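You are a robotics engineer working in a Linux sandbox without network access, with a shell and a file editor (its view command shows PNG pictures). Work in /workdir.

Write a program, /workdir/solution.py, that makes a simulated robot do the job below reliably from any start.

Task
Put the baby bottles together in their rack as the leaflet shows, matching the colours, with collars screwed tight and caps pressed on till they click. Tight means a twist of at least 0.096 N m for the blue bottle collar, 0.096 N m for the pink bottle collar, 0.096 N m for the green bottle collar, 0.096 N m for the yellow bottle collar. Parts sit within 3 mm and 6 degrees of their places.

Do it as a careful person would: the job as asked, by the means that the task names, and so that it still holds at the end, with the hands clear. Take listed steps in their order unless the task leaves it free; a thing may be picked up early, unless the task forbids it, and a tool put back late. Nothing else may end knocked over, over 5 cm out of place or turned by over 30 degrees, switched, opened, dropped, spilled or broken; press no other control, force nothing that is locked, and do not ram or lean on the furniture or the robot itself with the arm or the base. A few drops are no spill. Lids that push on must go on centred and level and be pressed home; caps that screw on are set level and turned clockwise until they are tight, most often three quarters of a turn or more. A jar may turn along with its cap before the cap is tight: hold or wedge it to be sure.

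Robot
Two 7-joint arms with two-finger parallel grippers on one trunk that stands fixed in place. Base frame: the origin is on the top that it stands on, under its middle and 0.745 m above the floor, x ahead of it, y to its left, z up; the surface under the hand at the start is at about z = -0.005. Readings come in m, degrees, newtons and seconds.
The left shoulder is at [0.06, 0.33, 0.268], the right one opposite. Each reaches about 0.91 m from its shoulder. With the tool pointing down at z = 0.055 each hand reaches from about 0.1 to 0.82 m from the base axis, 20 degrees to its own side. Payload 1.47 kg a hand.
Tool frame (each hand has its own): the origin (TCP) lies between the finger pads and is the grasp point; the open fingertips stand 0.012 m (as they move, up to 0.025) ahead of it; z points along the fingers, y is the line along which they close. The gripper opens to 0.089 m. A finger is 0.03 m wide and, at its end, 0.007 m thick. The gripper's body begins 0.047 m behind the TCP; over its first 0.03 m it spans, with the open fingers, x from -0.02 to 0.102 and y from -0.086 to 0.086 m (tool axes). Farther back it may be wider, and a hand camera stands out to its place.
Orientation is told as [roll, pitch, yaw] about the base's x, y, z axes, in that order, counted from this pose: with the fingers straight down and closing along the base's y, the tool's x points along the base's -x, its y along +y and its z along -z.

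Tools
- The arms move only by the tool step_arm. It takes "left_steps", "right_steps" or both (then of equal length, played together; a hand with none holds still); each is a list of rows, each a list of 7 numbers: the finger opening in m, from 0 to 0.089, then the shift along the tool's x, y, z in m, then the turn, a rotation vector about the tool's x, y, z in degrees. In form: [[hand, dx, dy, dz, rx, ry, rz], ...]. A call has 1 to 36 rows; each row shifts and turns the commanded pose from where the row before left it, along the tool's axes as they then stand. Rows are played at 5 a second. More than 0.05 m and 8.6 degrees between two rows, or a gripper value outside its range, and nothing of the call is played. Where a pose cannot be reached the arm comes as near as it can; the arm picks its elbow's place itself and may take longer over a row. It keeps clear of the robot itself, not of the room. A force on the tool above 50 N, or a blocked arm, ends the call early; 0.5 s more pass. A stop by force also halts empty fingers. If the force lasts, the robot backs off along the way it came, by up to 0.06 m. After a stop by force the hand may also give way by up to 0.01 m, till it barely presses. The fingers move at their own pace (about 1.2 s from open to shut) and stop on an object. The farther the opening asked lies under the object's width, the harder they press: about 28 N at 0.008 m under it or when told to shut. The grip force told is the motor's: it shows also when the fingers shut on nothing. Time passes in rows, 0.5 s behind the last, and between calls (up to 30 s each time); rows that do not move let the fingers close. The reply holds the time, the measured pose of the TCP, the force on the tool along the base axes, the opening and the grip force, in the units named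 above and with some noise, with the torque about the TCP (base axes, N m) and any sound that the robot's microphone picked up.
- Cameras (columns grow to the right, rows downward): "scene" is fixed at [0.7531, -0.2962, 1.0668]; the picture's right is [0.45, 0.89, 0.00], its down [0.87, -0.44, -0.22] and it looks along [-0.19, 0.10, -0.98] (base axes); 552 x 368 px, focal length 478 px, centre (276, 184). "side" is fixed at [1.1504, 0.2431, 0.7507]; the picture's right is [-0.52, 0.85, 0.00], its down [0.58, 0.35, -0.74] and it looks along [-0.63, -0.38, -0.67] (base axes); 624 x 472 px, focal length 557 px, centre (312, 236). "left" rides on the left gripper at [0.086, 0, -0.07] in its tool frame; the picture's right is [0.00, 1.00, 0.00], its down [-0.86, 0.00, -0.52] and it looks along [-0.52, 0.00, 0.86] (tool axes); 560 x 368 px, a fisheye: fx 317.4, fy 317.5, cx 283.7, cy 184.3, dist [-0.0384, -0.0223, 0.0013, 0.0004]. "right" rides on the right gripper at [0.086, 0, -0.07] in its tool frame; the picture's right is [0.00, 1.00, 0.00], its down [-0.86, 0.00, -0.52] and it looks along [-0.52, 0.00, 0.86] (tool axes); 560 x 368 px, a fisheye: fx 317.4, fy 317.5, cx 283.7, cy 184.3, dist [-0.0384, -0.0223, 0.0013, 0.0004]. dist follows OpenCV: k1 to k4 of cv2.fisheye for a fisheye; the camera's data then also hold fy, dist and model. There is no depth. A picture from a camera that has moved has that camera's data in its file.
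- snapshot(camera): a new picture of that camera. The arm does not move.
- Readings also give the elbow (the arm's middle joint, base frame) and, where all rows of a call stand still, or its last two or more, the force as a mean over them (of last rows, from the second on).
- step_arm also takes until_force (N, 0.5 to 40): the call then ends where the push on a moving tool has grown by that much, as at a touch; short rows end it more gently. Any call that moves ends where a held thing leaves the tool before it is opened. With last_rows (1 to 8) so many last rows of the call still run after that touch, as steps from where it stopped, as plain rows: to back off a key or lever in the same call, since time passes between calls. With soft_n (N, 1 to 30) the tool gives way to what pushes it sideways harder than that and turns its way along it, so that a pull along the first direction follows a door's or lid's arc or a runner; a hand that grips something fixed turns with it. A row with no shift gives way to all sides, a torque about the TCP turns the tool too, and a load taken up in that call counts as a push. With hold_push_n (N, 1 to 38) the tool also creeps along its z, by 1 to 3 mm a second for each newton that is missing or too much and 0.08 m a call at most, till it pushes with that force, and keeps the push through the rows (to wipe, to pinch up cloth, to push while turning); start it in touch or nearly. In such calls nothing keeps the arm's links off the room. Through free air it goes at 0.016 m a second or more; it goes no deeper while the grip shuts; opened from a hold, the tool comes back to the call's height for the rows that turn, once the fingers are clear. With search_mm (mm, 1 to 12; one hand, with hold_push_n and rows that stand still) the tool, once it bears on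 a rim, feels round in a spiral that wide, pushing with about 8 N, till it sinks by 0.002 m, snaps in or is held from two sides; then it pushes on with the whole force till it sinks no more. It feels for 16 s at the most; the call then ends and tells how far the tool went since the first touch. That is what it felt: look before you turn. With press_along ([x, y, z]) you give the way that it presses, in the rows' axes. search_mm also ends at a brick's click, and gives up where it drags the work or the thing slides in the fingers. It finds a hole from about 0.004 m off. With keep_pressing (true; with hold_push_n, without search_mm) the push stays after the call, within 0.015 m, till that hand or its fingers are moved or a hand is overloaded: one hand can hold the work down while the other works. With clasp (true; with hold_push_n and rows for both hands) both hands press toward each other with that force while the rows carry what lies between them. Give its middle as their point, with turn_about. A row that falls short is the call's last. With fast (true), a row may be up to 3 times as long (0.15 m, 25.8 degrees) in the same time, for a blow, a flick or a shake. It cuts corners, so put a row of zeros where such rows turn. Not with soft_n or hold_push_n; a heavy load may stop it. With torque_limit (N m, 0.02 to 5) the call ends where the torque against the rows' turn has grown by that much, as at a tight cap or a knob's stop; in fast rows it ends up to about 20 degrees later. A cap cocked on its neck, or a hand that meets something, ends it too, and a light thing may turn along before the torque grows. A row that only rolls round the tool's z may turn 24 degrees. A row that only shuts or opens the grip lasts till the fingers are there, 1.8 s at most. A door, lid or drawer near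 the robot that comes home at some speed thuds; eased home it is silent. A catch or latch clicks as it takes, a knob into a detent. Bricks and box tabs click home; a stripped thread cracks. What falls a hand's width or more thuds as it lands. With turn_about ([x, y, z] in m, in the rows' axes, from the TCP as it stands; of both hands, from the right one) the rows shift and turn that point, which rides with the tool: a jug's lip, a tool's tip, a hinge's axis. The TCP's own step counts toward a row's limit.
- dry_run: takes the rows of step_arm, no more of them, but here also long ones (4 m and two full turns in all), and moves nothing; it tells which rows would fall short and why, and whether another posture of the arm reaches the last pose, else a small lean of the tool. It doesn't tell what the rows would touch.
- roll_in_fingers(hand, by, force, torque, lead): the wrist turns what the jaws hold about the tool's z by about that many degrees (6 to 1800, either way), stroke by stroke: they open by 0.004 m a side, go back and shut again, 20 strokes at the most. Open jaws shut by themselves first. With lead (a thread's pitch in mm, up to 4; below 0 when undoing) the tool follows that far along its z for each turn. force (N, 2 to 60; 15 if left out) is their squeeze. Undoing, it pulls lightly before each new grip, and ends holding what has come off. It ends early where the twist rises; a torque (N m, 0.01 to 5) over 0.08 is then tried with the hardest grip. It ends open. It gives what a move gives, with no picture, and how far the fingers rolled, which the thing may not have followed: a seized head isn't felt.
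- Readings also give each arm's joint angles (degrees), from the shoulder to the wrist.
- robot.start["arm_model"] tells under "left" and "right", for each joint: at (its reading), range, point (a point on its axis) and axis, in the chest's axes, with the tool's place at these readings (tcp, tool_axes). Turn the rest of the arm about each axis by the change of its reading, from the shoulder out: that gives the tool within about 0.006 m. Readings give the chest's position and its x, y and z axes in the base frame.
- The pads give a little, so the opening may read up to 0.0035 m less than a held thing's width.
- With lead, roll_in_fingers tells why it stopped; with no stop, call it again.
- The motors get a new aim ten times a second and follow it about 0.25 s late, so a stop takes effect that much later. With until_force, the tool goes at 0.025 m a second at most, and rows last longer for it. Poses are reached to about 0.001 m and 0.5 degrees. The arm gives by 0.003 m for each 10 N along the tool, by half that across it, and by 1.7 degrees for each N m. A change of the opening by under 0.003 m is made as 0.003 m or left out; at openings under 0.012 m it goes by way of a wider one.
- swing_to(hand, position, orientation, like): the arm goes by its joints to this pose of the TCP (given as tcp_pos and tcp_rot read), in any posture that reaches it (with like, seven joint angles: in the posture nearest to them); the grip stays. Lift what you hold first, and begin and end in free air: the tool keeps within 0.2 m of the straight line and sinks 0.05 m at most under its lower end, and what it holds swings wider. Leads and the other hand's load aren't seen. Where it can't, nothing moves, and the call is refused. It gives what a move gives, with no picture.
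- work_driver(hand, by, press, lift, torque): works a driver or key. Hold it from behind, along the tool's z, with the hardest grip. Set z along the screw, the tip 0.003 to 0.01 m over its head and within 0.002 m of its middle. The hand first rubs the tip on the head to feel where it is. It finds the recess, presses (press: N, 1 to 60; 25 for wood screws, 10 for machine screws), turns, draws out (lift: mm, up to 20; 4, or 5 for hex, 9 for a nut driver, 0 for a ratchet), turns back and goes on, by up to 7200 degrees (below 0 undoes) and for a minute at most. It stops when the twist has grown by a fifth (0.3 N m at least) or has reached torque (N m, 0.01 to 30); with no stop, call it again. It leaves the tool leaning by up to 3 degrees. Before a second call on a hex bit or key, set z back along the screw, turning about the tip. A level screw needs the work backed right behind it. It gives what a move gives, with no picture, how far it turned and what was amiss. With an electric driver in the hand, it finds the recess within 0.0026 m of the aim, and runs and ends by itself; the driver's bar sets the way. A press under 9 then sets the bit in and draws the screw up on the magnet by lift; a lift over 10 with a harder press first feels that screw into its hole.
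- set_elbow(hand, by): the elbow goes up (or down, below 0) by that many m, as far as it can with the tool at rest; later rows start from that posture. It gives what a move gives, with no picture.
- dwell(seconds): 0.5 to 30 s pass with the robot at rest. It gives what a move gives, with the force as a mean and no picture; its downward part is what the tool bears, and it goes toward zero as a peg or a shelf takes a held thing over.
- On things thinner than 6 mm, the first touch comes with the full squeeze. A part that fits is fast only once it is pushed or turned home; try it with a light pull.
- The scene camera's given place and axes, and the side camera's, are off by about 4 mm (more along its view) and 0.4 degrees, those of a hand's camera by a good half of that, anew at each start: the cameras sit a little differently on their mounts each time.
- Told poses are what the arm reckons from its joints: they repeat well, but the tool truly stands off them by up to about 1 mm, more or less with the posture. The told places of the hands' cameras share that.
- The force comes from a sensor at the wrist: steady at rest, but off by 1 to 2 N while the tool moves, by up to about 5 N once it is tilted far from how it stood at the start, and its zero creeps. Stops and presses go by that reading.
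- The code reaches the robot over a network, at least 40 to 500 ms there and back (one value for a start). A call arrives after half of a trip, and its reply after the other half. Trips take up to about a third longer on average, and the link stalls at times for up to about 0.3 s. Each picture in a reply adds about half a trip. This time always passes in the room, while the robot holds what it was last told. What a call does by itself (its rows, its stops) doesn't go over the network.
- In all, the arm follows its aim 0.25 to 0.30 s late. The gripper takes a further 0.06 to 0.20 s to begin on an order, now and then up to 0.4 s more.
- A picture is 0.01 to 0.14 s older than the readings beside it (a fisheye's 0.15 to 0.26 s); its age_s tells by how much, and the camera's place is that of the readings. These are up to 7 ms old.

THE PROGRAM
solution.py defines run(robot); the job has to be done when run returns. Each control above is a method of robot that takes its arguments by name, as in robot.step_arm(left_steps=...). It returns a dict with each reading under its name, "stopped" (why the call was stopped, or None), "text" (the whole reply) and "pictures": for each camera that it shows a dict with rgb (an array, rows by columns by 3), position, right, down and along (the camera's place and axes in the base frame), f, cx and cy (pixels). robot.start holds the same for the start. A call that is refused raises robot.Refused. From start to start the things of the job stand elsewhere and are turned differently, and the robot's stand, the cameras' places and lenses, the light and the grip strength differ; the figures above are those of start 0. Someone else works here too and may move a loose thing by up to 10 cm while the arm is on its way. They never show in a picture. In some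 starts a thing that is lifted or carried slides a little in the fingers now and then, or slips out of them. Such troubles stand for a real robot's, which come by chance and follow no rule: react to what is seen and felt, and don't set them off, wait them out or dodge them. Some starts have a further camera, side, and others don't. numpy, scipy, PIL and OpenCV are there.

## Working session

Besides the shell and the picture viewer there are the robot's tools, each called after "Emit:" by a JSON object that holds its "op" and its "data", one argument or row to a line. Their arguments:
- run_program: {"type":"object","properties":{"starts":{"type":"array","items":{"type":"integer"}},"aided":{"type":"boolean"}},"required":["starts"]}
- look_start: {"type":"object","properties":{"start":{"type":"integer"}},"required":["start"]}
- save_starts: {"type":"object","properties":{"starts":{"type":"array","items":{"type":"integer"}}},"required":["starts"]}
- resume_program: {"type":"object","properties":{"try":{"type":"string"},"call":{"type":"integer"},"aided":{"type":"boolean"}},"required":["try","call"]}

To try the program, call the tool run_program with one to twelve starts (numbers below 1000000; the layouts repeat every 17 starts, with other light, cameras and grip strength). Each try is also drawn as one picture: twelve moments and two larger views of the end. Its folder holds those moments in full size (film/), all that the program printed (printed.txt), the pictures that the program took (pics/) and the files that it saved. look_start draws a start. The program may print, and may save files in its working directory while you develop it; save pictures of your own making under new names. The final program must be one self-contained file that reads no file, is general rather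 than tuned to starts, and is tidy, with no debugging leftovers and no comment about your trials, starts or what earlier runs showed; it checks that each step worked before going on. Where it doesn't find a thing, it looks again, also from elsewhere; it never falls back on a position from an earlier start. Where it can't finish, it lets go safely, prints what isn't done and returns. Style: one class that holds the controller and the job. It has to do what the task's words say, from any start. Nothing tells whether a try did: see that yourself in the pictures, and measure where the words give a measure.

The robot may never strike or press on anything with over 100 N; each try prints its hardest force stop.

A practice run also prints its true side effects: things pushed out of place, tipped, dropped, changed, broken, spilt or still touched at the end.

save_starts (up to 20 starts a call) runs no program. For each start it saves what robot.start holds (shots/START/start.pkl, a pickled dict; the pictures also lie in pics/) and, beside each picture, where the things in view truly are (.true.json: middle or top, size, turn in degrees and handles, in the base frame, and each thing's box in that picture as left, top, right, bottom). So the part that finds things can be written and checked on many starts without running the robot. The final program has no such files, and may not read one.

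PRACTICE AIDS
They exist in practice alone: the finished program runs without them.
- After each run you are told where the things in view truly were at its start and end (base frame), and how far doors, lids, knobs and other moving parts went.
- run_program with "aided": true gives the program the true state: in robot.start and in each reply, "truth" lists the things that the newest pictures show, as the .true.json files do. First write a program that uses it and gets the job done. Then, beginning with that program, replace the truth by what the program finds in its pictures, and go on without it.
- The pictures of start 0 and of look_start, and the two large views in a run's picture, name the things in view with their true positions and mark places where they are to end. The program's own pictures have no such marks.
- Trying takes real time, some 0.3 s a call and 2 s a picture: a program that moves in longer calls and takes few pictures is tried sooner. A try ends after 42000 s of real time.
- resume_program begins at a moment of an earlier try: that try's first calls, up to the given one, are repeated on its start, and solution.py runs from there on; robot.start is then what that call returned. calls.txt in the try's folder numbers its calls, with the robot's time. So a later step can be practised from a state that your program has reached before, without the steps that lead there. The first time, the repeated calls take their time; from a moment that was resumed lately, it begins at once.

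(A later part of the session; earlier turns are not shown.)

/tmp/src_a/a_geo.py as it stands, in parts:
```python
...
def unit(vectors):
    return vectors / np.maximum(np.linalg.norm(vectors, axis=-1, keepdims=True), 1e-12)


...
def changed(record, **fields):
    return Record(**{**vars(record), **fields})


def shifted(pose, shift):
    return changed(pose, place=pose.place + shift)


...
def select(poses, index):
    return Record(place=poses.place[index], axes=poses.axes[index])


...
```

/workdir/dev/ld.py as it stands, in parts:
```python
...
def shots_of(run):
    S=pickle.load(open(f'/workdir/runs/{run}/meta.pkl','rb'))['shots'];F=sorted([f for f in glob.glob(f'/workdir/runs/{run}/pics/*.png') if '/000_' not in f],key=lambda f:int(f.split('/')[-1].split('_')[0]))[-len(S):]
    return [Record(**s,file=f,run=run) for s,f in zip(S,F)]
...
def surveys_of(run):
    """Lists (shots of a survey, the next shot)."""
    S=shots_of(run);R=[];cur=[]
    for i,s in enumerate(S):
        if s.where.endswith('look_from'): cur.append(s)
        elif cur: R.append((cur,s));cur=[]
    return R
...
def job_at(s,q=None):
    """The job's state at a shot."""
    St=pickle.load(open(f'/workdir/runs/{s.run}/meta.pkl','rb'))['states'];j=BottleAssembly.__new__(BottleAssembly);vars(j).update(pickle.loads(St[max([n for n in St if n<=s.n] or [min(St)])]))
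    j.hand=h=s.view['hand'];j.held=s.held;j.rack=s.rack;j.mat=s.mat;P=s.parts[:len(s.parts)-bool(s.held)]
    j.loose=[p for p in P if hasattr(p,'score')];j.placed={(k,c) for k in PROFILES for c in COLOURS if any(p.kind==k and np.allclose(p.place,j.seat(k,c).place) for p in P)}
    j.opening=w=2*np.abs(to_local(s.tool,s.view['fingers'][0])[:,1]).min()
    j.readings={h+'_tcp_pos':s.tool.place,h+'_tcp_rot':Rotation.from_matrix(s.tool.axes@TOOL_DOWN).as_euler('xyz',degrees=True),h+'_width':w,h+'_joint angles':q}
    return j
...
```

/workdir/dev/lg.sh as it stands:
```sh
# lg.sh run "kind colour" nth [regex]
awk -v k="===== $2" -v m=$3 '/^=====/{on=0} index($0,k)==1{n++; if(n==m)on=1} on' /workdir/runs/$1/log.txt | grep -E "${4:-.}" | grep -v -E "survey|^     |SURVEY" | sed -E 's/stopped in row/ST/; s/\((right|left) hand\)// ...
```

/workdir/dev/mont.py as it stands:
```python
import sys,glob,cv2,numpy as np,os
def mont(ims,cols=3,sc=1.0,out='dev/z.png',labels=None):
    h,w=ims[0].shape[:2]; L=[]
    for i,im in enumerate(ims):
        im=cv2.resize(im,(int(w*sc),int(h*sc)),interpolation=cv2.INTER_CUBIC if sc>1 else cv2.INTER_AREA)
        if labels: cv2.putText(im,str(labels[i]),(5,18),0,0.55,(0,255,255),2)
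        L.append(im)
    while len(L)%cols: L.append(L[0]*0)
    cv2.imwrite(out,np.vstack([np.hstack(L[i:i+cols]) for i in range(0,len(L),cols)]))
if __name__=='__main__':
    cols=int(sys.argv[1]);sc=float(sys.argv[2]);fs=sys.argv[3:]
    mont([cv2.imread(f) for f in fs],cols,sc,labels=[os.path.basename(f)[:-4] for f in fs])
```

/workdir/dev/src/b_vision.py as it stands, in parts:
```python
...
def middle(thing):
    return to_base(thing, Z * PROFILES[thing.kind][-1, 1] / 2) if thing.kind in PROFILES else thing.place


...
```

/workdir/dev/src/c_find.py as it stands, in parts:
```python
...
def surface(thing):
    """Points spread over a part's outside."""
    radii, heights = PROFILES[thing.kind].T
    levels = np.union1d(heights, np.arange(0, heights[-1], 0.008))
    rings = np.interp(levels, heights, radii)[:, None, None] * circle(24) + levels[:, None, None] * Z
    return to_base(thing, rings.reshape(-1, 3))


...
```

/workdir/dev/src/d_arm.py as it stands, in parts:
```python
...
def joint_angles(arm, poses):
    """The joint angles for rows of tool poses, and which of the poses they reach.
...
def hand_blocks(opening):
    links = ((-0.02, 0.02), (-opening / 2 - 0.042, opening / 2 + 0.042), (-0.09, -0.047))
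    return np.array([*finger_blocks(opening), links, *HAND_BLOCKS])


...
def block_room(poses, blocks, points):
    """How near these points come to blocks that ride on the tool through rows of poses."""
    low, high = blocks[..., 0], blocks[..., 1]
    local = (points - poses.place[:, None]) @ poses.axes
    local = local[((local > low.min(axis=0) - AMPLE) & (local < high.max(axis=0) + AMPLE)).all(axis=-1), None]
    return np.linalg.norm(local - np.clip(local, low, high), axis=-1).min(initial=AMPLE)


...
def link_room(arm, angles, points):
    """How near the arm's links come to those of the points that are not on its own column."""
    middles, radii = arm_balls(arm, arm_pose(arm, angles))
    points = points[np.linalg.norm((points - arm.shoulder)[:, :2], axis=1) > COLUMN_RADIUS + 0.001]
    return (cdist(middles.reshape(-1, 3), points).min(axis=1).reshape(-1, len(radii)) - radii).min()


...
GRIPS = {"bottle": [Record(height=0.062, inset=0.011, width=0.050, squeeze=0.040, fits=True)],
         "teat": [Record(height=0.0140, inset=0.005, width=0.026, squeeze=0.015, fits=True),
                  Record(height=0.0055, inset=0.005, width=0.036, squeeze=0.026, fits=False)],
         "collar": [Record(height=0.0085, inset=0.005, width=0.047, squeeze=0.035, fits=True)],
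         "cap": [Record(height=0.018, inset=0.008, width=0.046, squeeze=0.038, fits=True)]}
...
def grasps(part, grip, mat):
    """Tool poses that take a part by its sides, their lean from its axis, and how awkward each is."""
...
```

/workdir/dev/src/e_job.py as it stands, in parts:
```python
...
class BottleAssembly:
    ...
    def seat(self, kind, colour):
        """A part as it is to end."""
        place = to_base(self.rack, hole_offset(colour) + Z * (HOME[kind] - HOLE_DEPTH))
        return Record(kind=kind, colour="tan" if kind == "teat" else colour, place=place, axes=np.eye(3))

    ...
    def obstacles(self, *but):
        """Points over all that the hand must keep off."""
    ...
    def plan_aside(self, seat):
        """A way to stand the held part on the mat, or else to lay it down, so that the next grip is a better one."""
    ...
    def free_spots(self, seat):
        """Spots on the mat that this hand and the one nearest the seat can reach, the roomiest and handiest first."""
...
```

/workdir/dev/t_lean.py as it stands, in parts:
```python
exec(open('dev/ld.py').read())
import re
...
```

View /workdir/dev/z.png

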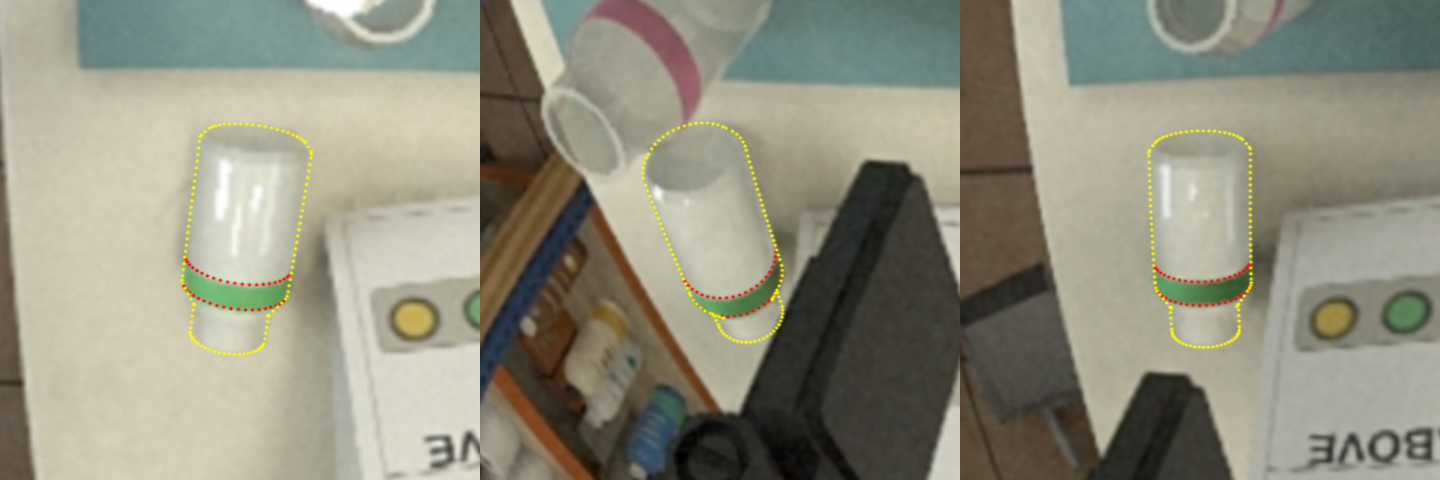

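```bash
cd /workdir && export OMP_NUM_THREADS=1 OPENBLAS_NUM_THREADS=1 && python - <<'E'
exec(open('dev/ld.py').read())
sv=surveys_of('019_start14')[1];j=job_at(sv[0][0]);j.held=None
p=[p for p in j.loose if p.kind=='bottle' and p.colour=='green'][0];print(p.place,p.axes[:,2]);G=j.leaflet.reshape(37,31,3);print(G[-1,0],G[-1,-1])
for h in (0.062,0.045,0.03):
  g=changed(GRIPS['bottle'][0],height=h);P,L,C=grasps(p,g,j.mat);arm=j.arms['left'];q,ok=joint_angles(arm,P);ob=j.obstacles(p);R=[]
  closing = P.axes[:, :, 1];ups = unit(unit(Z - closing * closing[:, 2:]) - P.axes[:, :, 2]);H=shifted(P,ups*.15/ups[:,2:]);q2,ok2=joint_angles(arm,H)
  for i in np.flatnonzero(ok&ok2):
    R.append((round(1000*block_room(select(P,[i]),hand_blocks(.072),ob)),round(1000*block_room(select(P,[i]),hand_blocks(.062),ob)),round(1000*link_room(arm,q[[i]],ob)),L[i],round(C[i]),round(np.degrees(np.arcsin(P.axes[i,2,1])))))
  print(h,len(L),ok.sum(),(ok&ok2).sum(),np.array(sorted(R)[::-1][:6]).tolist())
E
W=175 sh dev/lg.sh 019_start6 "bottle blue" 1 "PLAN|=> follow|MISHAP" ; awk '/===== bottle blue/{n++} n==1' runs/019_start6/log.txt | awk '/===== bottle pink/{exit} 1' | grep -E "PLAN|=> follow|MISHAP" | cut -c1-190
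```

```text
[0.3796 0.2803 0.0206] [-0.9914  0.1309  0.0031]
[ 0.3344  0.2528 -0.0043] [0.1921 0.2363 0.265 ]
0.062 212 92 86 [[0.0, 1.0, 69.0, 105.0, 122.0, 21.0], [0.0, 1.0, 69.0, 105.0, 122.0, -21.0], [0.0, 1.0, 69.0, 105.0, 121.0, 21.0], [0.0, 1.0, 69.0, 105.0, 121.0, -21.0], [0.0, 1.0, 63.0, 97.5, 113.0, 21.0], [0.0, 1.0, 63.0, 97.5, 113.0, -21.0]]
0.045 234 123 111 [[4.0, 3.0, 4.0, 67.5, 88.0, 21.0], [4.0, 3.0, 4.0, 67.5, 88.0, -21.0], [4.0, 2.0, 50.0, 90.0, 105.0, 21.0], [4.0, 2.0, 50.0, 90.0, 105.0, -21.0], [4.0, 1.0, 29.0, 82.5, 97.0, 21.0], [4.0, 1.0, 29.0, 82.5, 97.0, -21.0]]
0.03 222 127 112 [[16.0, 15.0, 53.0, 150.0, 187.0, 6.0], [15.0, 15.0, 18.0, 75.0, 91.0, 21.0], [15.0, 15.0, 18.0, 75.0, 91.0, -21.0], [15.0, 14.0, 71.0, 97.5, 114.0, 21.0], [15.0, 14.0, 71.0, 97.5, 114.0, -21.0], [15.0, 14.0, 58.0, 90.0, 105.0, 21.0]]
PLAN right bottle blue [ .3529 -.223 .016 ] tilt 90.1 score .80 ERR [ 0.9 0. -0. ] truetilt 90 yaw -80.0 lean 82 cost 193 room .0036 direct False
 => follow bottle blue [ .3533 -.2245 .0161] tilt 90.5 score .80 ERR [ 1.3 -1.5 0.1] truetilt 90 yaw -80.0
 => follow bottle blue [ .3533 -.2244 .0162] tilt 90.6 score .84 ERR [ 1.3 -1.4 0.2] truetilt 90 yaw -80.0
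 => follow bottle blue [ .3531 -.2243 .016 ] tilt 90.2 score .82 ERR [ 1.1 -1.3 0. ] truetilt 90 yaw -80.0
PLAN right bottle blue [ .5804 -.2396 .0254] tilt 90.7 score .91 ERR [ 0.4 -0.6 0.4] truetilt 90 yaw -75.0 lean 68 cost 131 room .0180 direct False
 => follow bottle blue [ .5806 -.2398 .0254] tilt 90.5 score .89 ERR [ 0.6 -0.8 0.4] truetilt 90 yaw -75.0
 => follow bottle blue [ .5805 -.2399 .0254] tilt 90.6 score .87 ERR [ 0.5 -0.9 0.4] truetilt 90 yaw -75.0
 => follow bottle blue [ .5802 -.2399 .0252] tilt 90.1 score .81 ERR [ 0.2 -0.9 0.2] truetilt 90 yaw -75.0
PLAN right bottle blue [ .5818 -.2381 .0254] tilt 90.7 score .91 ERR [ 0.8 -0.1 0.4] truetilt 90 yaw -75.0 lean 68 cost 131 room .0180 direct False
 => follow bottle blue [ .5819 -.2381 .0254] tilt 90.6 score .89 ERR [ 0.9 -0.1 0.4] truetilt 90 yaw -75.0
 => follow bottle blue [ .5817 -.2385 .0253] tilt 90.4 score .85 ERR [ 0.7 -0.5 0.3] truetilt 90 yaw -75.0
 => follow bottle blue [ .5814 -.2386 .0252] tilt 90.1 score .79 ERR [ 0.4 -0.6 0.2] truetilt 90 yaw -75.0
PLAN right bottle blue [ .5813 -.2393 .0255] tilt 90.8 score .91 ERR [ 0.3 -0.3 0.5] truetilt 90 yaw -75.0 lean 68 cost 131 room .0180 direct False
 => follow bottle blue [ .5814 -.2396 .0255] tilt 91.0 score .90 ERR [ 0.4 -0.6 0.5] truetilt 90 yaw -75.0
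 => follow bottle blue [ .5814 -.2397 .0255] tilt 90.8 score .89 ERR [ 0.4 -0.7 0.5] truetilt 90 yaw -75.0
 => follow bottle blue [ .581 -.2398 .0252] tilt 90.2 score .79 ERR [ 0. -0.8 0.2] truetilt 90 yaw -75.0
PLAN right bottle blue [ .5818 -.241 .0254] tilt 90.6 score .90 ERR [0.8 0. 0.4] truetilt 90 yaw -75.0 lean 68 cost 131 room .0180 direct False
 => follow bottle blue [ .5819 -.2414 .0254] tilt 90.6 score .89 ERR [ 0.9 -0.4 0.4] truetilt 90 yaw -75.0
 => follow bottle blue [ .5816 -.2414 .0253] tilt 90.4 score .87 ERR [ 0.6 -0.4 0.3] truetilt 90 yaw -75.0
 => follow bottle blue [ .5814 -.2416 .0252] tilt 90.2 score .78 ERR [ 0.4 -0.6 0.2] truetilt 90 yaw -75.0
PLAN right bottle blue [ .5823 -.2393 .0254] tilt 90.5 score .90 ERR [ 0.3 -0.3 0.4] truetilt 90 yaw -75.0 lean 67 cost 131 room .0180 direct False
 => follow bottle blue [ .5824 -.2396 .0254] tilt 90.5 score .89 ERR [ 0.4 -0.6 0.4] truetilt 90 yaw -75.0
 => follow bottle blue [ .5822 -.2395 .0253] tilt 90.5 score .87 ERR [ 0.2 -0.5 0.3] truetilt 90 yaw -75.0
 => follow bottle blue [ .5821 -.2396 .0252] tilt 90.2 score .82 ERR [ 0.1 -0.6 0.2] truetilt 90 yaw -75.0
PLAN right bottle blue [ .5821 -.2388 .0253] tilt 90.5 score .89 ERR [ 1.1 -0.8 0.3] truetilt 90 yaw -75.0 lean 68 cost 131 room .0180 direct False
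 => follow bottle blue [ .5821 -.2389 .0254] tilt 90.7 score .89 ERR [ 1.1 -0.9 0.4] truetilt 90 yaw -75.0
 => follow bottle blue [ .5818 -.2392 .0253] tilt 90.4 score .84 ERR [ 0.8 -1.2 0.3] truetilt 90 yaw -75.0
 => follow bottle blue [ .5816 -.2392 .0252] tilt 90.1 score .80 ERR [ 0.6 -1.2 0.2] truetilt 90 yaw -75.0
MISHAP found no grip that fits its place
PLAN right bottle blue [ 0.3529 -0.223   0.016 ] tilt 90.1 score 0.80 ERR [ 0.9  0.  -0. ] truetilt 90 yaw -80.0 lean 82 cost 193 room 0.0036 direct False
    => follow bottle blue [ 0.3533 -0.2245  0.0161] tilt 90.5 score 0.80 ERR [ 1.3 -1.5  0.1] truetilt 90 yaw -80.0
    => follow bottle blue [ 0.3533 -0.2244  0.0162] tilt 90.6 score 0.84 ERR [ 1.3 -1.4  0.2] truetilt 90 yaw -80.0
    => follow bottle blue [ 0.3531 -0.2243  0.016 ] tilt 90.2 score 0.82 ERR [ 1.1 -1.3  0. ] truetilt 90 yaw -80.0
PLAN right bottle blue [ 0.5804 -0.2396  0.0254] tilt 90.7 score 0.91 ERR [ 0.4 -0.6  0.4] truetilt 90 yaw -75.0 lean 68 cost 131 room 0.0180 direct False
    => follow bottle blue [ 0.5806 -0.2398  0.0254] tilt 90.5 score 0.89 ERR [ 0.6 -0.8  0.4] truetilt 90 yaw -75.0
    => follow bottle blue [ 0.5805 -0.2399  0.0254] tilt 90.6 score 0.87 ERR [ 0.5 -0.9  0.4] truetilt 90 yaw -75.0
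    => follow bottle blue [ 0.5802 -0.2399  0.0252] tilt 90.1 score 0.81 ERR [ 0.2 -0.9  0.2] truetilt 90 yaw -75.0
PLAN right bottle blue [ 0.5818 -0.2381  0.0254] tilt 90.7 score 0.91 ERR [ 0.8 -0.1  0.4] truetilt 90 yaw -75.0 lean 68 cost 131 room 0.0180 direct False
    => follow bottle blue [ 0.5819 -0.2381  0.0254] tilt 90.6 score 0.89 ERR [ 0.9 -0.1  0.4] truetilt 90 yaw -75.0
    => follow bottle blue [ 0.5817 -0.2385  0.0253] tilt 90.4 score 0.85 ERR [ 0.7 -0.5  0.3] truetilt 90 yaw -75.0
    => follow bottle blue [ 0.5814 -0.2386  0.0252] tilt 90.1 score 0.79 ERR [ 0.4 -0.6  0.2] truetilt 90 yaw -75.0
PLAN right bottle blue [ 0.5813 -0.2393  0.0255] tilt 90.8 score 0.91 ERR [ 0.3 -0.3  0.5] truetilt 90 yaw -75.0 lean 68 cost 131 room 0.0180 direct False
    => follow bottle blue [ 0.5814 -0.2396  0.0255] tilt 91.0 score 0.90 ERR [ 0.4 -0.6  0.5] truetilt 90 yaw -75.0
    => follow bottle blue [ 0.5814 -0.2397  0.0255] tilt 90.8 score 0.89 ERR [ 0.4 -0.7  0.5] truetilt 90 yaw -75.0
    => follow bottle blue [ 0.581  -0.2398  0.0252] tilt 90.2 score 0.79 ERR [ 0.  -0.8  0.2] truetilt 90 yaw -75.0
PLAN right bottle blue [ 0.5818 -0.241   0.0254] tilt 90.6 score 0.90 ERR [0.8 0.  0.4] truetilt 90 yaw -75.0 lean 68 cost 131 room 0.0180 direct False
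    => follow bottle blue [ 0.5819 -0.2414  0.0254] tilt 90.6 score 0.89 ERR [ 0.9 -0.4  0.4] truetilt 90 yaw -75.0
    => follow bottle blue [ 0.5816 -0.2414  0.0253] tilt 90.4 score 0.87 ERR [ 0.6 -0.4  0.3] truetilt 90 yaw -75.0
    => follow bottle blue [ 0.5814 -0.2416  0.0252] tilt 90.2 score 0.78 ERR [ 0.4 -0.6  0.2] truetilt 90 yaw -75.0
PLAN right bottle blue [ 0.5823 -0.2393  0.0254] tilt 90.5 score 0.90 ERR [ 0.3 -0.3  0.4] truetilt 90 yaw -75.0 lean 67 cost 131 room 0.0180 direct False
    => follow bottle blue [ 0.5824 -0.2396  0.0254] tilt 90.5 score 0.89 ERR [ 0.4 -0.6  0.4] truetilt 90 yaw -75.0
    => follow bottle blue [ 0.5822 -0.2395  0.0253] tilt 90.5 score 0.87 ERR [ 0.2 -0.5  0.3] truetilt 90 yaw -75.0
    => follow bottle blue [ 0.5821 -0.2396  0.0252] tilt 90.2 score 0.82 ERR [ 0.1 -0.6  0.2] truetilt 90 yaw -75.0
PLAN right bottle blue [ 0.5821 -0.2388  0.0253] tilt 90.5 score 0.89 ERR [ 1.1 -0.8  0.3] truetilt 90 yaw -75.0 lean 68 cost 131 room 0.0180 direct False
    => follow bottle blue [ 0.5821 -0.2389  0.0254] tilt 90.7 score 0.89 ERR [ 1.1 -0.9  0.4] truetilt 90 yaw -75.0
    => follow bottle blue [ 0.5818 -0.2392  0.0253] tilt 90.4 score 0.84 ERR [ 0.8 -1.2  0.3] truetilt 90 yaw -75.0
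    => follow bottle blue [ 0.5816 -0.2392  0.0252] tilt 90.1 score 0.80 ERR [ 0.6 -1.2  0.2] truetilt 90 yaw -75.0
MISHAP found no grip that fits its place
```

```bash
cd /workdir && export OMP_NUM_THREADS=1 OPENBLAS_NUM_THREADS=1 && cat > dev/a.py <<'E'
exec(open('dev/ld.py').read())
import time
S=[s for s in shots_of('019_start6') if s.where=='put_aside']
for s in S[:2]:
    j=job_at(s);seat=j.seat('bottle','blue');print('spots',j.free_spots(seat)[:,:2].round(2).tolist());pg=j.plan_grasp
    def spy(p,*a):
        r=pg(p,*a);print('  ',middle(p)[:2].round(2),p.axes[:,2].round(1),r and (r.hand,r.lean,round(r.room,3),round(r.cost)));return r
    j.plan_grasp=spy;t=time.time();w=j.plan_aside(seat);print(time.time()-t)
E
python dev/a.py;  awk '/===== bottle blue/{n++} n==2' runs/019_start6/log.txt | awk '/===== teat/{exit} 1' | grep -E "PLAN|MISHAP" | cut -c1-190; W=190 sh dev/lg.sh 019_start6 "bottle yellow" 1 "PLAN|MISHAP"
```

```text
spots [[0.58, -0.24], [0.59, -0.18], [0.64, -0.2], [0.6, -0.12], [0.6, -0.04], [0.48, -0.26], [0.62, 0.12], [0.49, 0.27]]
   [ 0.58 -0.24] [-1.  -0.3  0. ] ('right', np.float64(52.5), np.float64(0.018), 113)
0.3224310874938965
spots [[0.58, -0.24], [0.61, -0.19], [0.6, -0.13], [0.6, -0.04], [0.67, -0.22], [0.56, -0.16], [0.48, -0.26], [0.62, 0.12]]
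   [ 0.58 -0.24] [-1.  -0.3 -0. ] ('right', np.float64(52.5), np.float64(0.018), 113)
0.2901034355163574
PLAN right bottle blue [ 0.5811 -0.2385  0.0254] tilt 90.5 score 0.91 ERR [ 1.1 -0.5  0.4] truetilt 90 yaw -75.0 lean 53 cost 122 room 0.0180 direct False
PLAN right bottle blue [ 0.5815 -0.2384  0.0497] tilt 0.0 score 0.82 ERR [ 0.5 -0.4 -0.3] truetilt 0 yaw -40.0 lean 0 cost 4 room 0.0180 direct True
PLAN right bottle yellow [ .3732 -.36 .0164] tilt 90.8 score .83 ERR [1.2 0. 0.4] truetilt 90 yaw 94.0 lean 75 cost 144 room .0180 direct False
PLAN right bottle yellow [.616 .1245 .026 ] tilt 89.1 score .69 ERR [ 1. -1.5 1. ] truetilt 90 yaw -165.0 lean 45 cost 117 room .0126 direct False
PLAN left bottle yellow [ .5969 -.0416 .0497] tilt 0.0 score .83 ERR [-0.1 -0.6 -0.3] truetilt 0 yaw 96.0 lean 0 cost 0 room .0180 direct True
```

```bash
cd /workdir && export OMP_NUM_THREADS=1 OPENBLAS_NUM_THREADS=1 && cat > dev/a.py <<'E'
exec(open('dev/ld.py').read())
sv=surveys_of('019_start6')[1];j=job_at(sv[1]);j.held=None
p=[p for p in j.loose if p.kind=='bottle' and p.colour=='blue'][0];print(p.place,p.axes)
g=GRIPS['bottle'][0];P,L,C=grasps(p,g,j.mat);arm=j.arms['right'];q,ok=joint_angles(arm,P);ob=j.obstacles(p)
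closing = P.axes[:, :, 1];ups = unit(unit(Z - closing * closing[:, 2:]) - P.axes[:, :, 2]);H=shifted(P,ups*.14/ups[:,2:]);q2,ok2=joint_angles(arm,H)
for i in np.flatnonzero(L<61): print(L[i],round(C[i]),ok[i],ok2[i],P.axes[i,2].round(2),q[i].round(),round(1000*block_room(select(P,[i]),hand_blocks(.072),ob)),round(1000*block_room(select(P,[i]),hand_blocks(.053),surface(p)),1))
E
python dev/a.py
```

```text
[ 0.6282 -0.2266  0.026 ] [[ 0.0611 -0.2552 -0.9649]
 [-0.2665  0.9275 -0.2622]
 [ 0.9619  0.2732 -0.0114]]
30.0 69 False False [-0.84  0.27 -0.47] [  3.  21.   0. 142. 154.  46.  26.] 0 1.4
37.5 66 False True [-0.77  0.27 -0.58] [  4.  20.   0. 137. 147.  35.  34.] 0 1.4
45.0 62 False True [-0.69  0.27 -0.67] [  6.  20.   0. 133. 136.  25.  47.] 0 1.5
52.5 65 True True [-0.59  0.27 -0.76] [  8.  21.   0. 131. 118.  19.  65.] 4 1.5
60.0 76 True True [-0.49  0.27 -0.83] [ 10.  20.   0. 131.  95.  17.  88.] 13 1.1
60.0 72 True True [-0.49  0.27 -0.83] [ 10.  21.   0. 130.  94.  17.  89.] 14 1.5
30.0 54 False False [-0.87  0.01 -0.49] [  4.  45.   0. 146. -10. -72. 179.] 0 1.5
30.0 58 False False [-0.87  0.01 -0.49] [  4.  46.   0. 146. -10. -72. 179.] 0 1.5
30.0 58 False False [-0.87  0.01 -0.49] [  4.  45.   0. 146. -10. -71. 179.] 0 1.5
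37.5 50 False False [-0.8   0.01 -0.6 ] [  4.  38.   0. 148. -11. -58. 180.] 0 1.5
37.5 54 False False [-0.8   0.01 -0.6 ] [  4.  38.   0. 148. -11. -59. 180.] 0 1.5
37.5 54 False False [-0.8   0.01 -0.6 ] [  4.  37.   0. 148. -11. -58. 180.] 1 1.5
45.0 46 False False [-0.72  0.01 -0.7 ] [   4.   31.    0.  148.  -12.  -44. -178.] 8 1.5
45.0 50 False False [-0.72  0.01 -0.7 ] [   4.   31.    0.  148.  -12.  -45. -179.] 6 1.5
45.0 50 False False [-0.72  0.01 -0.7 ] [   4.   30.    0.  148.  -12.  -44. -178.] 10 1.5
52.5 53 False True [-0.62  0.01 -0.79] [ 12.  22.   0. 125. 155.   6.  23.] 18 1.5
52.5 57 False True [-0.62  0.01 -0.79] [ 12.  22.   0. 126. 156.   7.  22.] 16 1.5
52.5 57 False True [-0.62  0.01 -0.79] [ 12.  22.   0. 125. 154.   6.  24.] 18 1.5
60.0 60 True True [-0.51  0.01 -0.86] [ 18.  23.   0. 126. 114.  -1.  68.] 18 1.5
60.0 64 True True [-0.51  0.01 -0.86] [ 17.  23.   0. 126. 117.  -0.  65.] 18 1.5
60.0 64 True True [-0.51  0.01 -0.86] [ 18.  23.   0. 126. 111.  -1.  72.] 18 1.5
30.0 66 False True [-0.85 -0.24 -0.47] [ 12.  46.   0. 146.   5. -73. 165.] 2 1.5
37.5 63 True False [-0.78 -0.24 -0.58] [ 14.  38.   0. 148.   9. -60. 164.] 5 1.5
45.0 60 False True [-0.69 -0.24 -0.68] [  10.   20.    0.  132. -161.   20.  -31.] 9 1.5
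52.5 68 False True [-0.6  -0.24 -0.76] [   8.   21.    0.  128. -144.   11.  -50.] 11 1.1
52.5 64 False True [-0.6  -0.24 -0.76] [   8.   21.    0.  128. -143.   11.  -51.] 12 1.5
60.0 71 True True [-0.49 -0.24 -0.83] [   5.   21.    0.  129. -112.    8.  -84.] 14 1.3
60.0 71 True True [-0.49 -0.24 -0.83] [   6.   22.    0.  128. -110.    8.  -85.] 16 1.5
60.0 76 True True [ 0.49 -0.27 -0.83] [ 10.  20.   0. 131.  95.  17. -92.] 13 1.1
60.0 72 True True [ 0.49 -0.27 -0.83] [ 10.  21.   0. 130.  94.  17. -91.] 14 1.5
52.5 65 True True [ 0.59 -0.27 -0.76] [   8.   21.    0.  131.  118.   19. -115.] 4 1.5
45.0 62 False True [ 0.69 -0.27 -0.67] [   6.   20.    0.  133.  136.   25. -133.] 0 1.5
37.5 66 False True [ 0.77 -0.27 -0.58] [   4.   20.    0.  137.  147.   35. -146.] 0 1.4
30.0 69 False False [ 0.84 -0.27 -0.47] [   3.   21.    0.  142.  154.   46. -154.] 0 1.4
60.0 60 True True [ 0.51 -0.01 -0.86] [  18.   23.    0.  126.  114.   -1. -112.] 18 1.5
60.0 64 True True [ 0.51 -0.01 -0.86] [  18.   23.    0.  126.  111.   -1. -108.] 18 1.5
60.0 64 True True [ 0.51 -0.01 -0.86] [  17.   23.    0.  126.  117.   -0. -115.] 18 1.5
52.5 53 False True [ 0.62 -0.01 -0.79] [  12.   22.    0.  125.  155.    6. -157.] 18 1.5
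52.5 57 False True [ 0.62 -0.01 -0.79] [  12.   22.    0.  125.  154.    6. -156.] 18 1.5
52.5 57 False True [ 0.62 -0.01 -0.79] [  12.   22.    0.  126.  156.    7. -158.] 16 1.5
45.0 46 True False [ 0.72 -0.01 -0.7 ] [  4.  31.   0. 148. -12. -44.   2.] 8 1.5
45.0 50 True False [ 0.72 -0.01 -0.7 ] [  4.  30.   0. 148. -12. -44.   2.] 10 1.5
45.0 50 True False [ 0.72 -0.01 -0.7 ] [  4.  31.   0. 148. -12. -45.   1.] 6 1.5
37.5 50 True False [ 0.8  -0.01 -0.6 ] [  4.  38.   0. 148. -11. -58.  -0.] 0 1.5
37.5 54 True False [ 0.8  -0.01 -0.6 ] [  4.  37.   0. 148. -11. -58.  -0.] 1 1.5
37.5 54 True False [ 0.8  -0.01 -0.6 ] [  4.  38.   0. 148. -11. -59.  -0.] 0 1.5
30.0 54 False True [ 0.87 -0.01 -0.49] [  4.  45.   0. 146. -10. -72.  -1.] 0 1.5
30.0 58 False True [ 0.87 -0.01 -0.49] [  4.  45.   0. 146. -10. -71.  -1.] 0 1.5
30.0 58 False True [ 0.87 -0.01 -0.49] [  4.  46.   0. 146. -10. -72.  -1.] 0 1.5
60.0 71 True True [ 0.49  0.24 -0.83] [   5.   21.    0.  129. -112.    8.   96.] 14 1.3
60.0 71 True True [ 0.49  0.24 -0.83] [   6.   22.    0.  128. -110.    8.   95.] 16 1.5
52.5 68 False True [ 0.6   0.24 -0.76] [   8.   21.    0.  128. -144.   11.  130.] 11 1.1
52.5 64 False True [ 0.6   0.24 -0.76] [   8.   21.    0.  128. -143.   11.  129.] 12 1.5
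45.0 60 False True [ 0.69  0.24 -0.68] [  10.   20.    0.  132. -161.   20.  149.] 9 1.5
37.5 63 True False [ 0.78  0.24 -0.58] [ 14.  38.   0. 148.   9. -60. -16.] 5 1.5
30.0 66 False True [ 0.85  0.24 -0.47] [ 12.  46.   0. 146.   5. -73. -15.] 2 1.5
```

```bash
cd /workdir && grep -E "=====|MISHAP" runs/019_start13/log.txt | head -16; W=185 sh dev/lg.sh 019_start13 "bottle blue" 1; W=185 sh dev/lg.sh 019_start13 "bottle blue" 2 "PLAN|follow|thud|MISH"; grep -E "^     bottle (blue|pink)|SURVEY" runs/019_start13/log.txt | cut -c1-130
```

```text
===== bottle blue call 52
MISHAP it slipped out of the fingers
===== bottle pink call 130
MISHAP it is no longer where it was
===== bottle green call 166
===== bottle yellow call 197
===== bottle blue call 230
MISHAP it slipped out of the fingers
===== bottle pink call 272
===== bottle blue call 398
MISHAP it does not go into its place
===== bottle blue call 528
===== teat blue call 560
===== teat pink call 591
===== teat green call 670
===== teat yellow call 703
===== bottle blue call 52
PLAN right bottle blue [ .6199 -.2166 .0529] tilt 0.0 score .77 ERR [-0.1 -0.6 -0.1] truetilt 0 yaw -56.0 lean 0 cost 0 room .0180 direct True
53 pick.grip r [.4619 -.2899 .3404] [0.0 9.9 -179.5] F [0.0 0.5 -0.4] Tz 0.0 w .072 0.0 
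54 pick.travel.swing r [.6201 -.2158 .2157] [0.0 0.0 -165.0] F [-0.2 0.5 -0.4] Tz 0.0 w .072 0.2 
 fit follow bottle blue [ .6194 -.216 .0529] tilt 0.0 score .88 ERR [-0.6 0. -0.1] truetilt 0 yaw -56.0
 fit follow bottle blue [ .6197 -.2162 .0539] tilt 0.4 score .81 ERR [-0.3 -0.2 0.9] truetilt 0 yaw -56.0
 fit follow bottle blue [ .6194 -.216 .0529] tilt 0.0 score .88 ERR [-0.6 0. -0.1] truetilt 0 yaw -56.0
 => follow bottle blue [ .6194 -.216 .0529] tilt 0.0 score .88 ERR [-0.6 0. -0.1] truetilt 0 yaw -56.0
57 pick.approach.move r [.6195 -.2157 .1374] [0.0 0.0 -165.0] F [0.1 0.3 0.0] Tz 0.0 w .072 0.0 
 fit follow bottle blue [ .619 -.2163 .0529] tilt 0.0 score .91 ERR [-1. -0.3 -0.1] truetilt 0 yaw -56.0
 fit follow bottle blue [ .6196 -.2161 .0539] tilt 0.2 score .84 ERR [-0.4 -0.1 0.9] truetilt 0 yaw -56.0
 fit follow bottle blue [ .6192 -.2162 .0529] tilt 0.0 score .90 ERR [-0.8 -0.2 -0.1] truetilt 0 yaw -56.0
 => follow bottle blue [ .6192 -.2162 .0529] tilt 0.0 score .90 ERR [-0.8 -0.2 -0.1] truetilt 0 yaw -56.0
60 pick.approach.move r [.619 -.2161 .0777] [0.0 0.0 -165.0] F [-0.1 0.2 0.0] Tz 0.0 w .072 0.0 
 fit follow bottle blue [ .6191 -.2166 .0529] tilt 0.0 score .85 ERR [-0.9 -0.6 -0.1] truetilt 0 yaw -56.0
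 fit follow bottle blue [ .6195 -.2163 .0536] tilt 0.3 score .83 ERR [-0.5 -0.3 0.6] truetilt 0 yaw -56.0
 fit follow bottle blue [ .6191 -.2164 .0529] tilt 0.0 score .88 ERR [-0.9 -0.4 -0.1] truetilt 0 yaw -56.0
 => follow bottle blue [ .6191 -.2164 .0529] tilt 0.0 score .88 ERR [-0.9 -0.4 -0.1] truetilt 0 yaw -56.0
63 pick.grip r [.6191 -.2161 .0778] [0.0 0.0 -165.0] F [0.1 0.0 0.1] Tz 0.0 w .0488 22.9 
64 pick.move r [.619 -.216 .0972] [0.0 0.0 -165.0] F [-0.3 0.3 -0.6] Tz .01 w .0488 22.4 
65 pick.move r [.6199 -.2167 .2172] [0.0 0.0 -165.0] F [-0.2 0.4 -0.2] Tz 0.0 w .0488 22.5 
66 put_in.travel.swing r [.5925 -.1709 .2178] [-0.3 0.2 -140.2] F [-0.9 3.8 0.4] Tz .04 w .04 0.2 stopped : the held thing left the tool
MISHAP it slipped out of the fingers
67 free_hand.grip r [.5939 -.1757 .2179] [0.0 0.0 -140.7] F [0.0 0.3 -0.3] Tz .01 w .052 0.2 
PLAN right bottle blue [ .608 -.1914 .0529] tilt 0.0 score .74 ERR [-0. 0.6 -0.1] truetilt 0 yaw -49.0 lean 0 cost 5 room .0180 direct True
 fit follow bottle blue [ .6081 -.1908 .0529] tilt 0.0 score .78 ERR [ 0.1 1.2 -0.1] truetilt 0 yaw -49.0
 fit follow bottle blue [ .608 -.1911 .0536] tilt 0.1 score .74 ERR [0. 0.9 0.6] truetilt 0 yaw -49.0
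 fit follow bottle blue [ .6081 -.1908 .0529] tilt 0.0 score .78 ERR [ 0.1 1.2 -0.1] truetilt 0 yaw -49.0
 => follow bottle blue [ .6081 -.1908 .0529] tilt 0.0 score .78 ERR [ 0.1 1.2 -0.1] truetilt 0 yaw -49.0
 fit follow bottle blue [ .608 -.1907 .0529] tilt 0.0 score .84 ERR [-0. 1.3 -0.1] truetilt 0 yaw -49.0
 fit follow bottle blue [ .608 -.191 .0536] tilt 0.1 score .76 ERR [0. 1. 0.6] truetilt 0 yaw -49.0
 fit follow bottle blue [ .608 -.1907 .0529] tilt 0.0 score .83 ERR [-0. 1.3 -0.1] truetilt 0 yaw -49.0
 => follow bottle blue [ .608 -.1907 .0529] tilt 0.0 score .83 ERR [-0. 1.3 -0.1] truetilt 0 yaw -49.0
 fit follow bottle blue [ .6077 -.1903 .0529] tilt 0.0 score .83 ERR [-0.3 1.7 -0.1] truetilt 0 yaw -49.0
 fit follow bottle blue [ .6079 -.191 .0536] tilt 0.1 score .77 ERR [-0.1 1. 0.6] truetilt 0 yaw -49.0
 fit follow bottle blue [ .6079 -.1906 .0529] tilt 0.0 score .81 ERR [-0.1 1.4 -0.1] truetilt 0 yaw -49.0
 => follow bottle blue [ .6079 -.1906 .0529] tilt 0.0 score .81 ERR [-0.1 1.4 -0.1] truetilt 0 yaw -49.0
245 put_in.travel.swing r [.5414 -.1103 .2171] [0.1 0.0 -109.0] F [-0.7 1.1 -0.2] Tz .01 w .04 0.0 stopped : the held thing left the tool
MISHAP it slipped out of the fingers
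SURVEY True rack  [0.5338 0.0122 0.0294] tilt 0.0 score 0.99 yaw 0.54 [(array([-0.0026, -0.0019,  0.0008,  0.0964,  0.1604,  0.037
     bottle blue [ 0.6199 -0.2166  0.0529] tilt 0.0 score 0.77 ERR [-0.1 -0.6 -0.1] truetilt 0 yaw -56.0
     bottle pink [0.4916 0.3418 0.0529] tilt 0.0 score 0.84 ERR [-0.4 -0.2 -0.1] truetilt 0 yaw 30.0
SURVEY False rack  [0.5338 0.0121 0.0294] tilt 0.0 score 0.99 yaw 0.53 [(array([-0.0026, -0.0019,  0.0008,  0.0964,  0.1604,  0.03
     bottle pink [0.4916 0.3417 0.0529] tilt 0.0 score 0.85 ERR [-0.4 -0.3 -0.1] truetilt 0 yaw 30.0
SURVEY True rack  [0.5337 0.012  0.0294] tilt 0.0 score 0.99 yaw 0.53 [(array([-0.0026, -0.0019,  0.0008,  0.0964,  0.1604,  0.037
     bottle blue [ 0.6079 -0.1915  0.0529] tilt 0.0 score 0.81 ERR [-0.1  0.5 -0.1] truetilt 0 yaw -49.0
     bottle pink [0.4918 0.3416 0.0529] tilt 0.0 score 0.87 ERR [-0.2 -0.4 -0.1] truetilt 0 yaw 30.0
SURVEY True rack  [0.5338 0.0122 0.0294] tilt 0.0 score 0.98 yaw 0.52 [(array([-0.0026, -0.0019,  0.0008,  0.0964,  0.1604,  0.037
     bottle blue [ 0.608  -0.1914  0.0529] tilt 0.0 score 0.74 ERR [-0.   0.6 -0.1] truetilt 0 yaw -49.0
     bottle pink [0.5553 0.242  0.03  ] tilt 88.1 score 0.67 ERR [ 0.3 -1.   2. ] truetilt 90 yaw 33.0
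SURVEY True rack  [0.5338 0.0124 0.0294] tilt 0.0 score 0.82 yaw 0.49 [(array([-0.0026, -0.0019,  0.0008,  0.0964,  0.1604,  0.037
     bottle blue [ 0.4003 -0.1346  0.0202] tilt 89.5 score 0.73 ERR [-0.7  0.4  1.2] truetilt 90 yaw -179.0
     bottle pink [0.5553 0.2421 0.0297] tilt 88.3 score 0.67 ERR [ 0.3 -0.9  1.7] truetilt 90 yaw 33.0
SURVEY True rack  [0.5336 0.0121 0.0294] tilt 0.0 score 0.81 yaw 0.49 [(array([-0.0026, -0.0019,  0.0008,  0.0964,  0.1604,  0.037
     bottle blue [ 0.4004 -0.1346  0.0203] tilt 89.4 score 0.73 ERR [-0.6  0.4  1.3] truetilt 90 yaw -179.0
     bottle pink [ 0.4869 -0.2142  0.0295] tilt 89.0 score 0.74 ERR [-0.1  0.8  1.5] truetilt 90 yaw 135.0
SURVEY True rack  [0.5337 0.0124 0.0294] tilt 0.0 score 0.82 yaw 0.52 [(array([-0.0026, -0.0019,  0.0008,  0.0964,  0.1604,  0.037
     bottle blue [ 0.4003 -0.1344  0.0202] tilt 89.2 score 0.72 ERR [-0.7  0.6  1.2] truetilt 90 yaw -179.0
     bottle pink [ 0.5454 -0.2292  0.0529] tilt 0.0 score 0.78 ERR [-0.6 -0.2 -0.1] truetilt 0 yaw -91.0
SURVEY True rack  [0.5337 0.0127 0.0294] tilt 0.0 score 0.78 yaw 0.48 [(array([-0.0026, -0.0019,  0.0008,  0.0964,  0.1604,  0.037
     bottle blue [ 0.546  -0.229   0.0529] tilt 0.0 score 0.79 ERR [-0.   0.  -0.1] truetilt 0 yaw -49.0
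SURVEY True rack  [0.5311 0.0101 0.0294] tilt 0.0 score 0.79 yaw -0.35 [(array([-0.0026, -0.0019,  0.0008,  0.0964,  0.1604,  0.03
     bottle blue [ 0.5457 -0.2281  0.0529] tilt 0.0 score 0.79 ERR [-0.3 -0.1 -0.1] truetilt 0 yaw -61.0
SURVEY True rack  [0.5311 0.0104 0.0294] tilt 0.0 score 0.75 yaw -0.29 [(array([-0.0026, -0.0019,  0.0008,  0.0964,  0.1604,  0.03
```

```bash
cd /workdir && W=200 sh dev/lg.sh 019_start13 "bottle blue" 3 | awk '/PLAN/{n++} n==2' | grep -v "fit follow" | head -70
```

```text
PLAN right bottle blue [ .546 -.229 .0529] tilt 0.0 score .79 ERR [-0. 0. -0.1] truetilt 0 yaw -49.0 lean 0 cost 5 room .0180 direct True
446 pick.use.park.travel.swing l [.3601 .5194 .3496] [-0.1 -0.1 -160.2] F [0.2 0.1 0.2] Tz -.01 w .0888 0.0 
447 pick.grip r [.3601 -.5201 .3503] [0.0 0.0 159.8] F [-0.1 0.7 0.3] Tz 0.0 w .072 0.1 
448 pick.travel.swing r [.5459 -.2282 .2161] [0.0 0.0 -150.0] F [-0.4 0.9 0.0] Tz .01 w .072 0.1 
 => follow bottle blue [ .5457 -.229 .0529] tilt 0.0 score .89 ERR [-0.3 -0. -0.1] truetilt 0 yaw -49.0
451 pick.approach.move r [.5455 -.2291 .1373] [0.0 -0.1 -150.1] F [-0.5 0.5 0.3] Tz 0.0 w .072 0.1 
 => follow bottle blue [ .5455 -.2293 .0529] tilt 0.0 score .91 ERR [-0.5 -0.3 -0.1] truetilt 0 yaw -49.0
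454 pick.approach.move r [.5458 -.2288 .0765] [0.0 -0.1 -150.1] F [-0.9 0.9 0.4] Tz 0.0 w .072 0.1 
 => follow bottle blue [ .5454 -.2294 .0529] tilt 0.0 score .79 ERR [-0.6 -0.4 -0.1] truetilt 0 yaw -49.0
457 pick.grip r [.5459 -.2288 .0767] [0.0 0.0 -149.6] F [-0.6 0.5 0.4] Tz .01 w .0492 23.1 
458 pick.move r [.5461 -.2299 .097] [0.0 0.0 -149.6] F [-0.6 0.6 -0.2] Tz 0.0 w .0492 23.2 
459 pick.move r [.5459 -.2281 .2174] [0.1 0.0 -149.6] F [-0.6 0.4 -0.1] Tz 0.0 w .0492 23.0 
460 put_in.travel.swing r [.5354 -.1036 .2165] [-0.1 0.0 -89.8] F [-0.6 0.5 -0.1] Tz .01 w .0484 12.8 
 fit see_held bottle blue [ .5353 -.1047 .1933] tilt 0.1 score .20 ERR [ 0.3 -0.7 12.3] truetilt 1 yaw 14.0
 fit see_held bottle blue [ .5353 -.1049 .1974] tilt 0.1 score .22 ERR [ 0.3 -0.9 16.4] truetilt 1 yaw 14.0
 fit see_held bottle blue [ .5353 -.1049 .1975] tilt 0.5 score .20 ERR [ 0.3 -0.9 16.5] truetilt 1 yaw 14.0
 fit see_place rack [.5337 .013 .0294] tilt 0.0 score .90 yaw .43
463 put_in.move r [.5343 -.1028 .1464] [-0.1 0.0 -89.7] F [-0.4 0.6 0.1] Tz 0.0 w .0484 27.4 
 fit see_held bottle blue [ .5347 -.1036 .1228] tilt 0.0 score .23 ERR [ 0.7 -0.6 11.8] truetilt 1 yaw 14.0
 fit see_held bottle blue [ .5348 -.1035 .123 ] tilt 0.0 score .23 ERR [ 0.8 -0.5 12. ] truetilt 1 yaw 14.0
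 fit see_held bottle blue [ .5347 -.1035 .1243] tilt 1.5 score .22 ERR [ 0.7 -0.5 13.3] truetilt 1 yaw 14.0
 fit see_place rack [.5339 .0129 .0294] tilt 0.0 score .80 yaw .37
466 put_in.move r [.5355 -.1031 .1313] [-0.1 0.0 -89.7] F [-0.7 0.5 -0.1] Tz 0.0 w .0484 27.2 
467 put_in.move r [.5342 -.1034 .1107] [0.0 -0.1 -89.7] F [-0.1 0.5 -0.2] Tz .01 w .0484 27.7 
468 put_in.touch.move r [.5345 -.1035 .0943] [0.0 0.0 -89.7] F [-0.4 0.6 0.7] Tz 0.0 w .0484 27.5 ST 15 : F changed by as much as was asked
469 put_in r [.5312 -.1049 .0945] [1.0 1.1 -87.0] F [-2.8 -0.9 5.6] Tz .05 w .0484 26.9 ['the right tool went since the first touch: [-.0036 -.0012 0.0]']
470 put_in.ease.move r [.5325 -.1044 .0943] [1.6 1.1 -88.0] F [-0.7 0.0 -0.3] Tz -.01 w .0484 26.8 
471 put_in.move r [.533 -.1041 .1755] [1.7 1.1 -87.9] F [-0.6 0.2 -0.1] Tz -.01 w .0484 26.6 
 fit see_held bottle blue [ .5334 -.1037 .1517] tilt 2.0 score .19 ERR [-0.6 0.3 11.7] truetilt 2 yaw 16.0
 fit see_held bottle blue [ .5338 -.1046 .1571] tilt 2.0 score .16 ERR [-0.2 -0.6 17.1] truetilt 2 yaw 16.0
 fit see_held bottle blue [ .5333 -.1045 .1528] tilt 7.1 score .18 ERR [-0.7 -0.5 12.8] truetilt 2 yaw 16.0
 fit see_place rack [.5326 .0123 .0294] tilt 0.0 score .91 yaw .03
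474 put_in.move r [.5323 -.1039 .1471] [0.0 -0.1 -87.9] F [-0.6 0.7 -0.2] Tz 0.0 w .0484 27.1 
 fit see_held bottle blue [ .5323 -.1039 .1237] tilt 0.1 score .18 ERR [-0.7 0.1 12.7] truetilt 2 yaw 16.0
 fit see_held bottle blue [ .5306 -.1047 .1232] tilt 0.1 score .23 ERR [-2.4 -0.7 12.2] truetilt 2 yaw 16.0
 fit see_held bottle blue [ .5313 -.1047 .1264] tilt 3.6 score .22 ERR [-1.7 -0.7 15.4] truetilt 2 yaw 16.0
 fit see_place rack [.5329 .0124 .0294] tilt 0.0 score .80 yaw .06
477 put_in.move r [.5328 -.1035 .1316] [0.0 -0.1 -87.9] F [-0.5 0.1 -0.2] Tz 0.0 w .0484 27.2 
478 put_in.move r [.533 -.1043 .1105] [0.0 -0.1 -87.9] F [-0.1 0.5 0.1] Tz 0.0 w .0484 27.0 
479 put_in.touch.move r [.533 -.1046 .0944] [-0.3 0.3 -87.9] F [-0.6 0.8 0.8] Tz .01 w .0484 26.6 ST 14 : F changed by as much as was asked
480 put_in r [.5304 -.1055 .0938] [-0.1 0.2 -87.8] F [-0.2 0.7 4.1] Tz -.01 w .0484 27.4 ['the right tool went since the first touch: [-.0027 -.0011 -.0005]']
481 put_in.ease.move r [.5303 -.1056 .0938] [0.0 0.2 -87.3] F [0.2 0.0 0.7] Tz -.02 w .0484 27.2 
482 put_in.move r [.5308 -.1056 .1741] [-0.1 0.2 -87.3] F [-0.5 0.6 0.0] Tz .01 w .0484 27.0 
 fit see_held bottle blue [ .5308 -.1059 .1499] tilt 0.2 score .18 ERR [-0.2 0.1 11.9] truetilt 1 yaw 17.0
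 fit see_held bottle blue [ .5296 -.1063 .1551] tilt 0.2 score .19 ERR [-1.4 -0.3 17.1] truetilt 1 yaw 17.0
 fit see_held bottle blue [ .5303 -.1063 .1499] tilt 6.7 score .22 ERR [-0.7 -0.3 11.9] truetilt 1 yaw 17.0
 fit see_place rack [.5313 .0121 .0294] tilt 0.0 score .89 yaw -.37
485 put_in.move r [.5304 -.1043 .1467] [-0.1 0.2 -87.3] F [-0.2 0.3 0.2] Tz 0.0 w .0484 26.8 
 fit see_held bottle blue [ .5306 -.1046 .1233] tilt 0.2 score .18 ERR [-0.4 -0.6 12.3] truetilt 1 yaw 17.0
 fit see_held bottle blue [ .5292 -.105 .123 ] tilt 0.2 score .17 ERR [-1.8 -1. 12. ] truetilt 1 yaw 17.0
 fit see_held bottle blue [ .5297 -.105 .1255] tilt 2.6 score .22 ERR [-1.3 -1. 14.5] truetilt 1 yaw 17.0
 fit see_place rack [.5315 .0119 .0294] tilt 0.0 score .82 yaw -.42
488 put_in.move r [.5303 -.1044 .1317] [0.0 -0.5 -86.8] F [-0.3 0.1 0.1] Tz .01 w .0484 27.4 
489 put_in.move r [.5309 -.1042 .1105] [0.0 0.1 -87.3] F [-0.5 0.2 -0.1] Tz 0.0 w .0484 27.3 
490 put_in.touch.move r [.5312 -.1042 .0938] [0.0 0.2 -87.3] F [-0.2 0.0 0.4] Tz 0.0 w .0484 27.1 ST 14 : F changed by as much as was asked
491 put_in r [.5305 -.1083 .0936] [0.2 1.0 -85.4] F [-2.1 1.6 4.4] Tz -.04 w .0484 27.6 ['the right tool went since the first touch: [-.0007 -.0041 -.0001]']
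492 put_in.ease.move r [.5312 -.1094 .094] [-0.2 1.1 -85.8] F [-2.7 1.6 0.6] Tz .01 w .0484 27.4 
493 put_in.move r [.5316 -.1098 .1749] [0.4 0.7 -85.9] F [-0.6 0.6 -0.1] Tz -.01 w .0484 27.6 
MISHAP it does not go into its place
494 free_hand.withdraw.move r [.5322 -.11 .2173] [0.4 0.7 -85.9] F [-0.5 0.4 -0.2] Tz -.01 w .0484 27.0 
 fit see_held bottle blue [ .5325 -.11 .1936] tilt 0.8 score .22 ERR [ 0.5 -0. 12.6] truetilt 0 yaw 19.0
 fit see_held bottle blue [ .5329 -.1104 .1981] tilt 0.8 score .20 ERR [ 0.9 -0.4 17.1] truetilt 0 yaw 19.0
 fit see_held bottle blue [ .5321 -.1105 .1941] tilt 5.6 score .22 ERR [ 0.1 -0.5 13.1] truetilt 0 yaw 19.0
497 free_hand.put_aside.travel.swing r [.5475 -.2292 .2166] [-0.1 0.1 -164.9] F [-0.1 0.6 -0.1] Tz 0.0 w .0484 27.1 
498 free_hand.put_aside.move r [.5465 -.2286 .0969] [-0.1 0.1 -164.9] F [0.0 0.5 -0.2] Tz 0.0 w .0484 27.0 
499 free_hand.put_aside.touch.move r [.5467 -.2282 .0889] [0.1 -0.1 -165.1] F [-0.4 0.1 0.7] Tz 0.0 w .0484 27.5 ST 8 : F changed by as much as was asked
500 free_hand.put_aside.release.grip r [.5467 -.2283 .0888] [0.1 -0.1 -165.1] F [-0.3 0.2 0.5] Tz 0.0 w .0716 0.0 
501 free_hand.put_aside.release.move r [.5458 -.2284 .1189] [0.1 -0.1 -165.1] F [-0.4 0.3 0.3] Tz 0.0 w .0716 0.2 
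502 free_hand.put_aside.release.withdraw.move r [.5468 -.2281 .169] [0.1 -0.1 -165.1] F [-0.4 0.4 0.4] Tz 0.0 w .0716 0.0 
```

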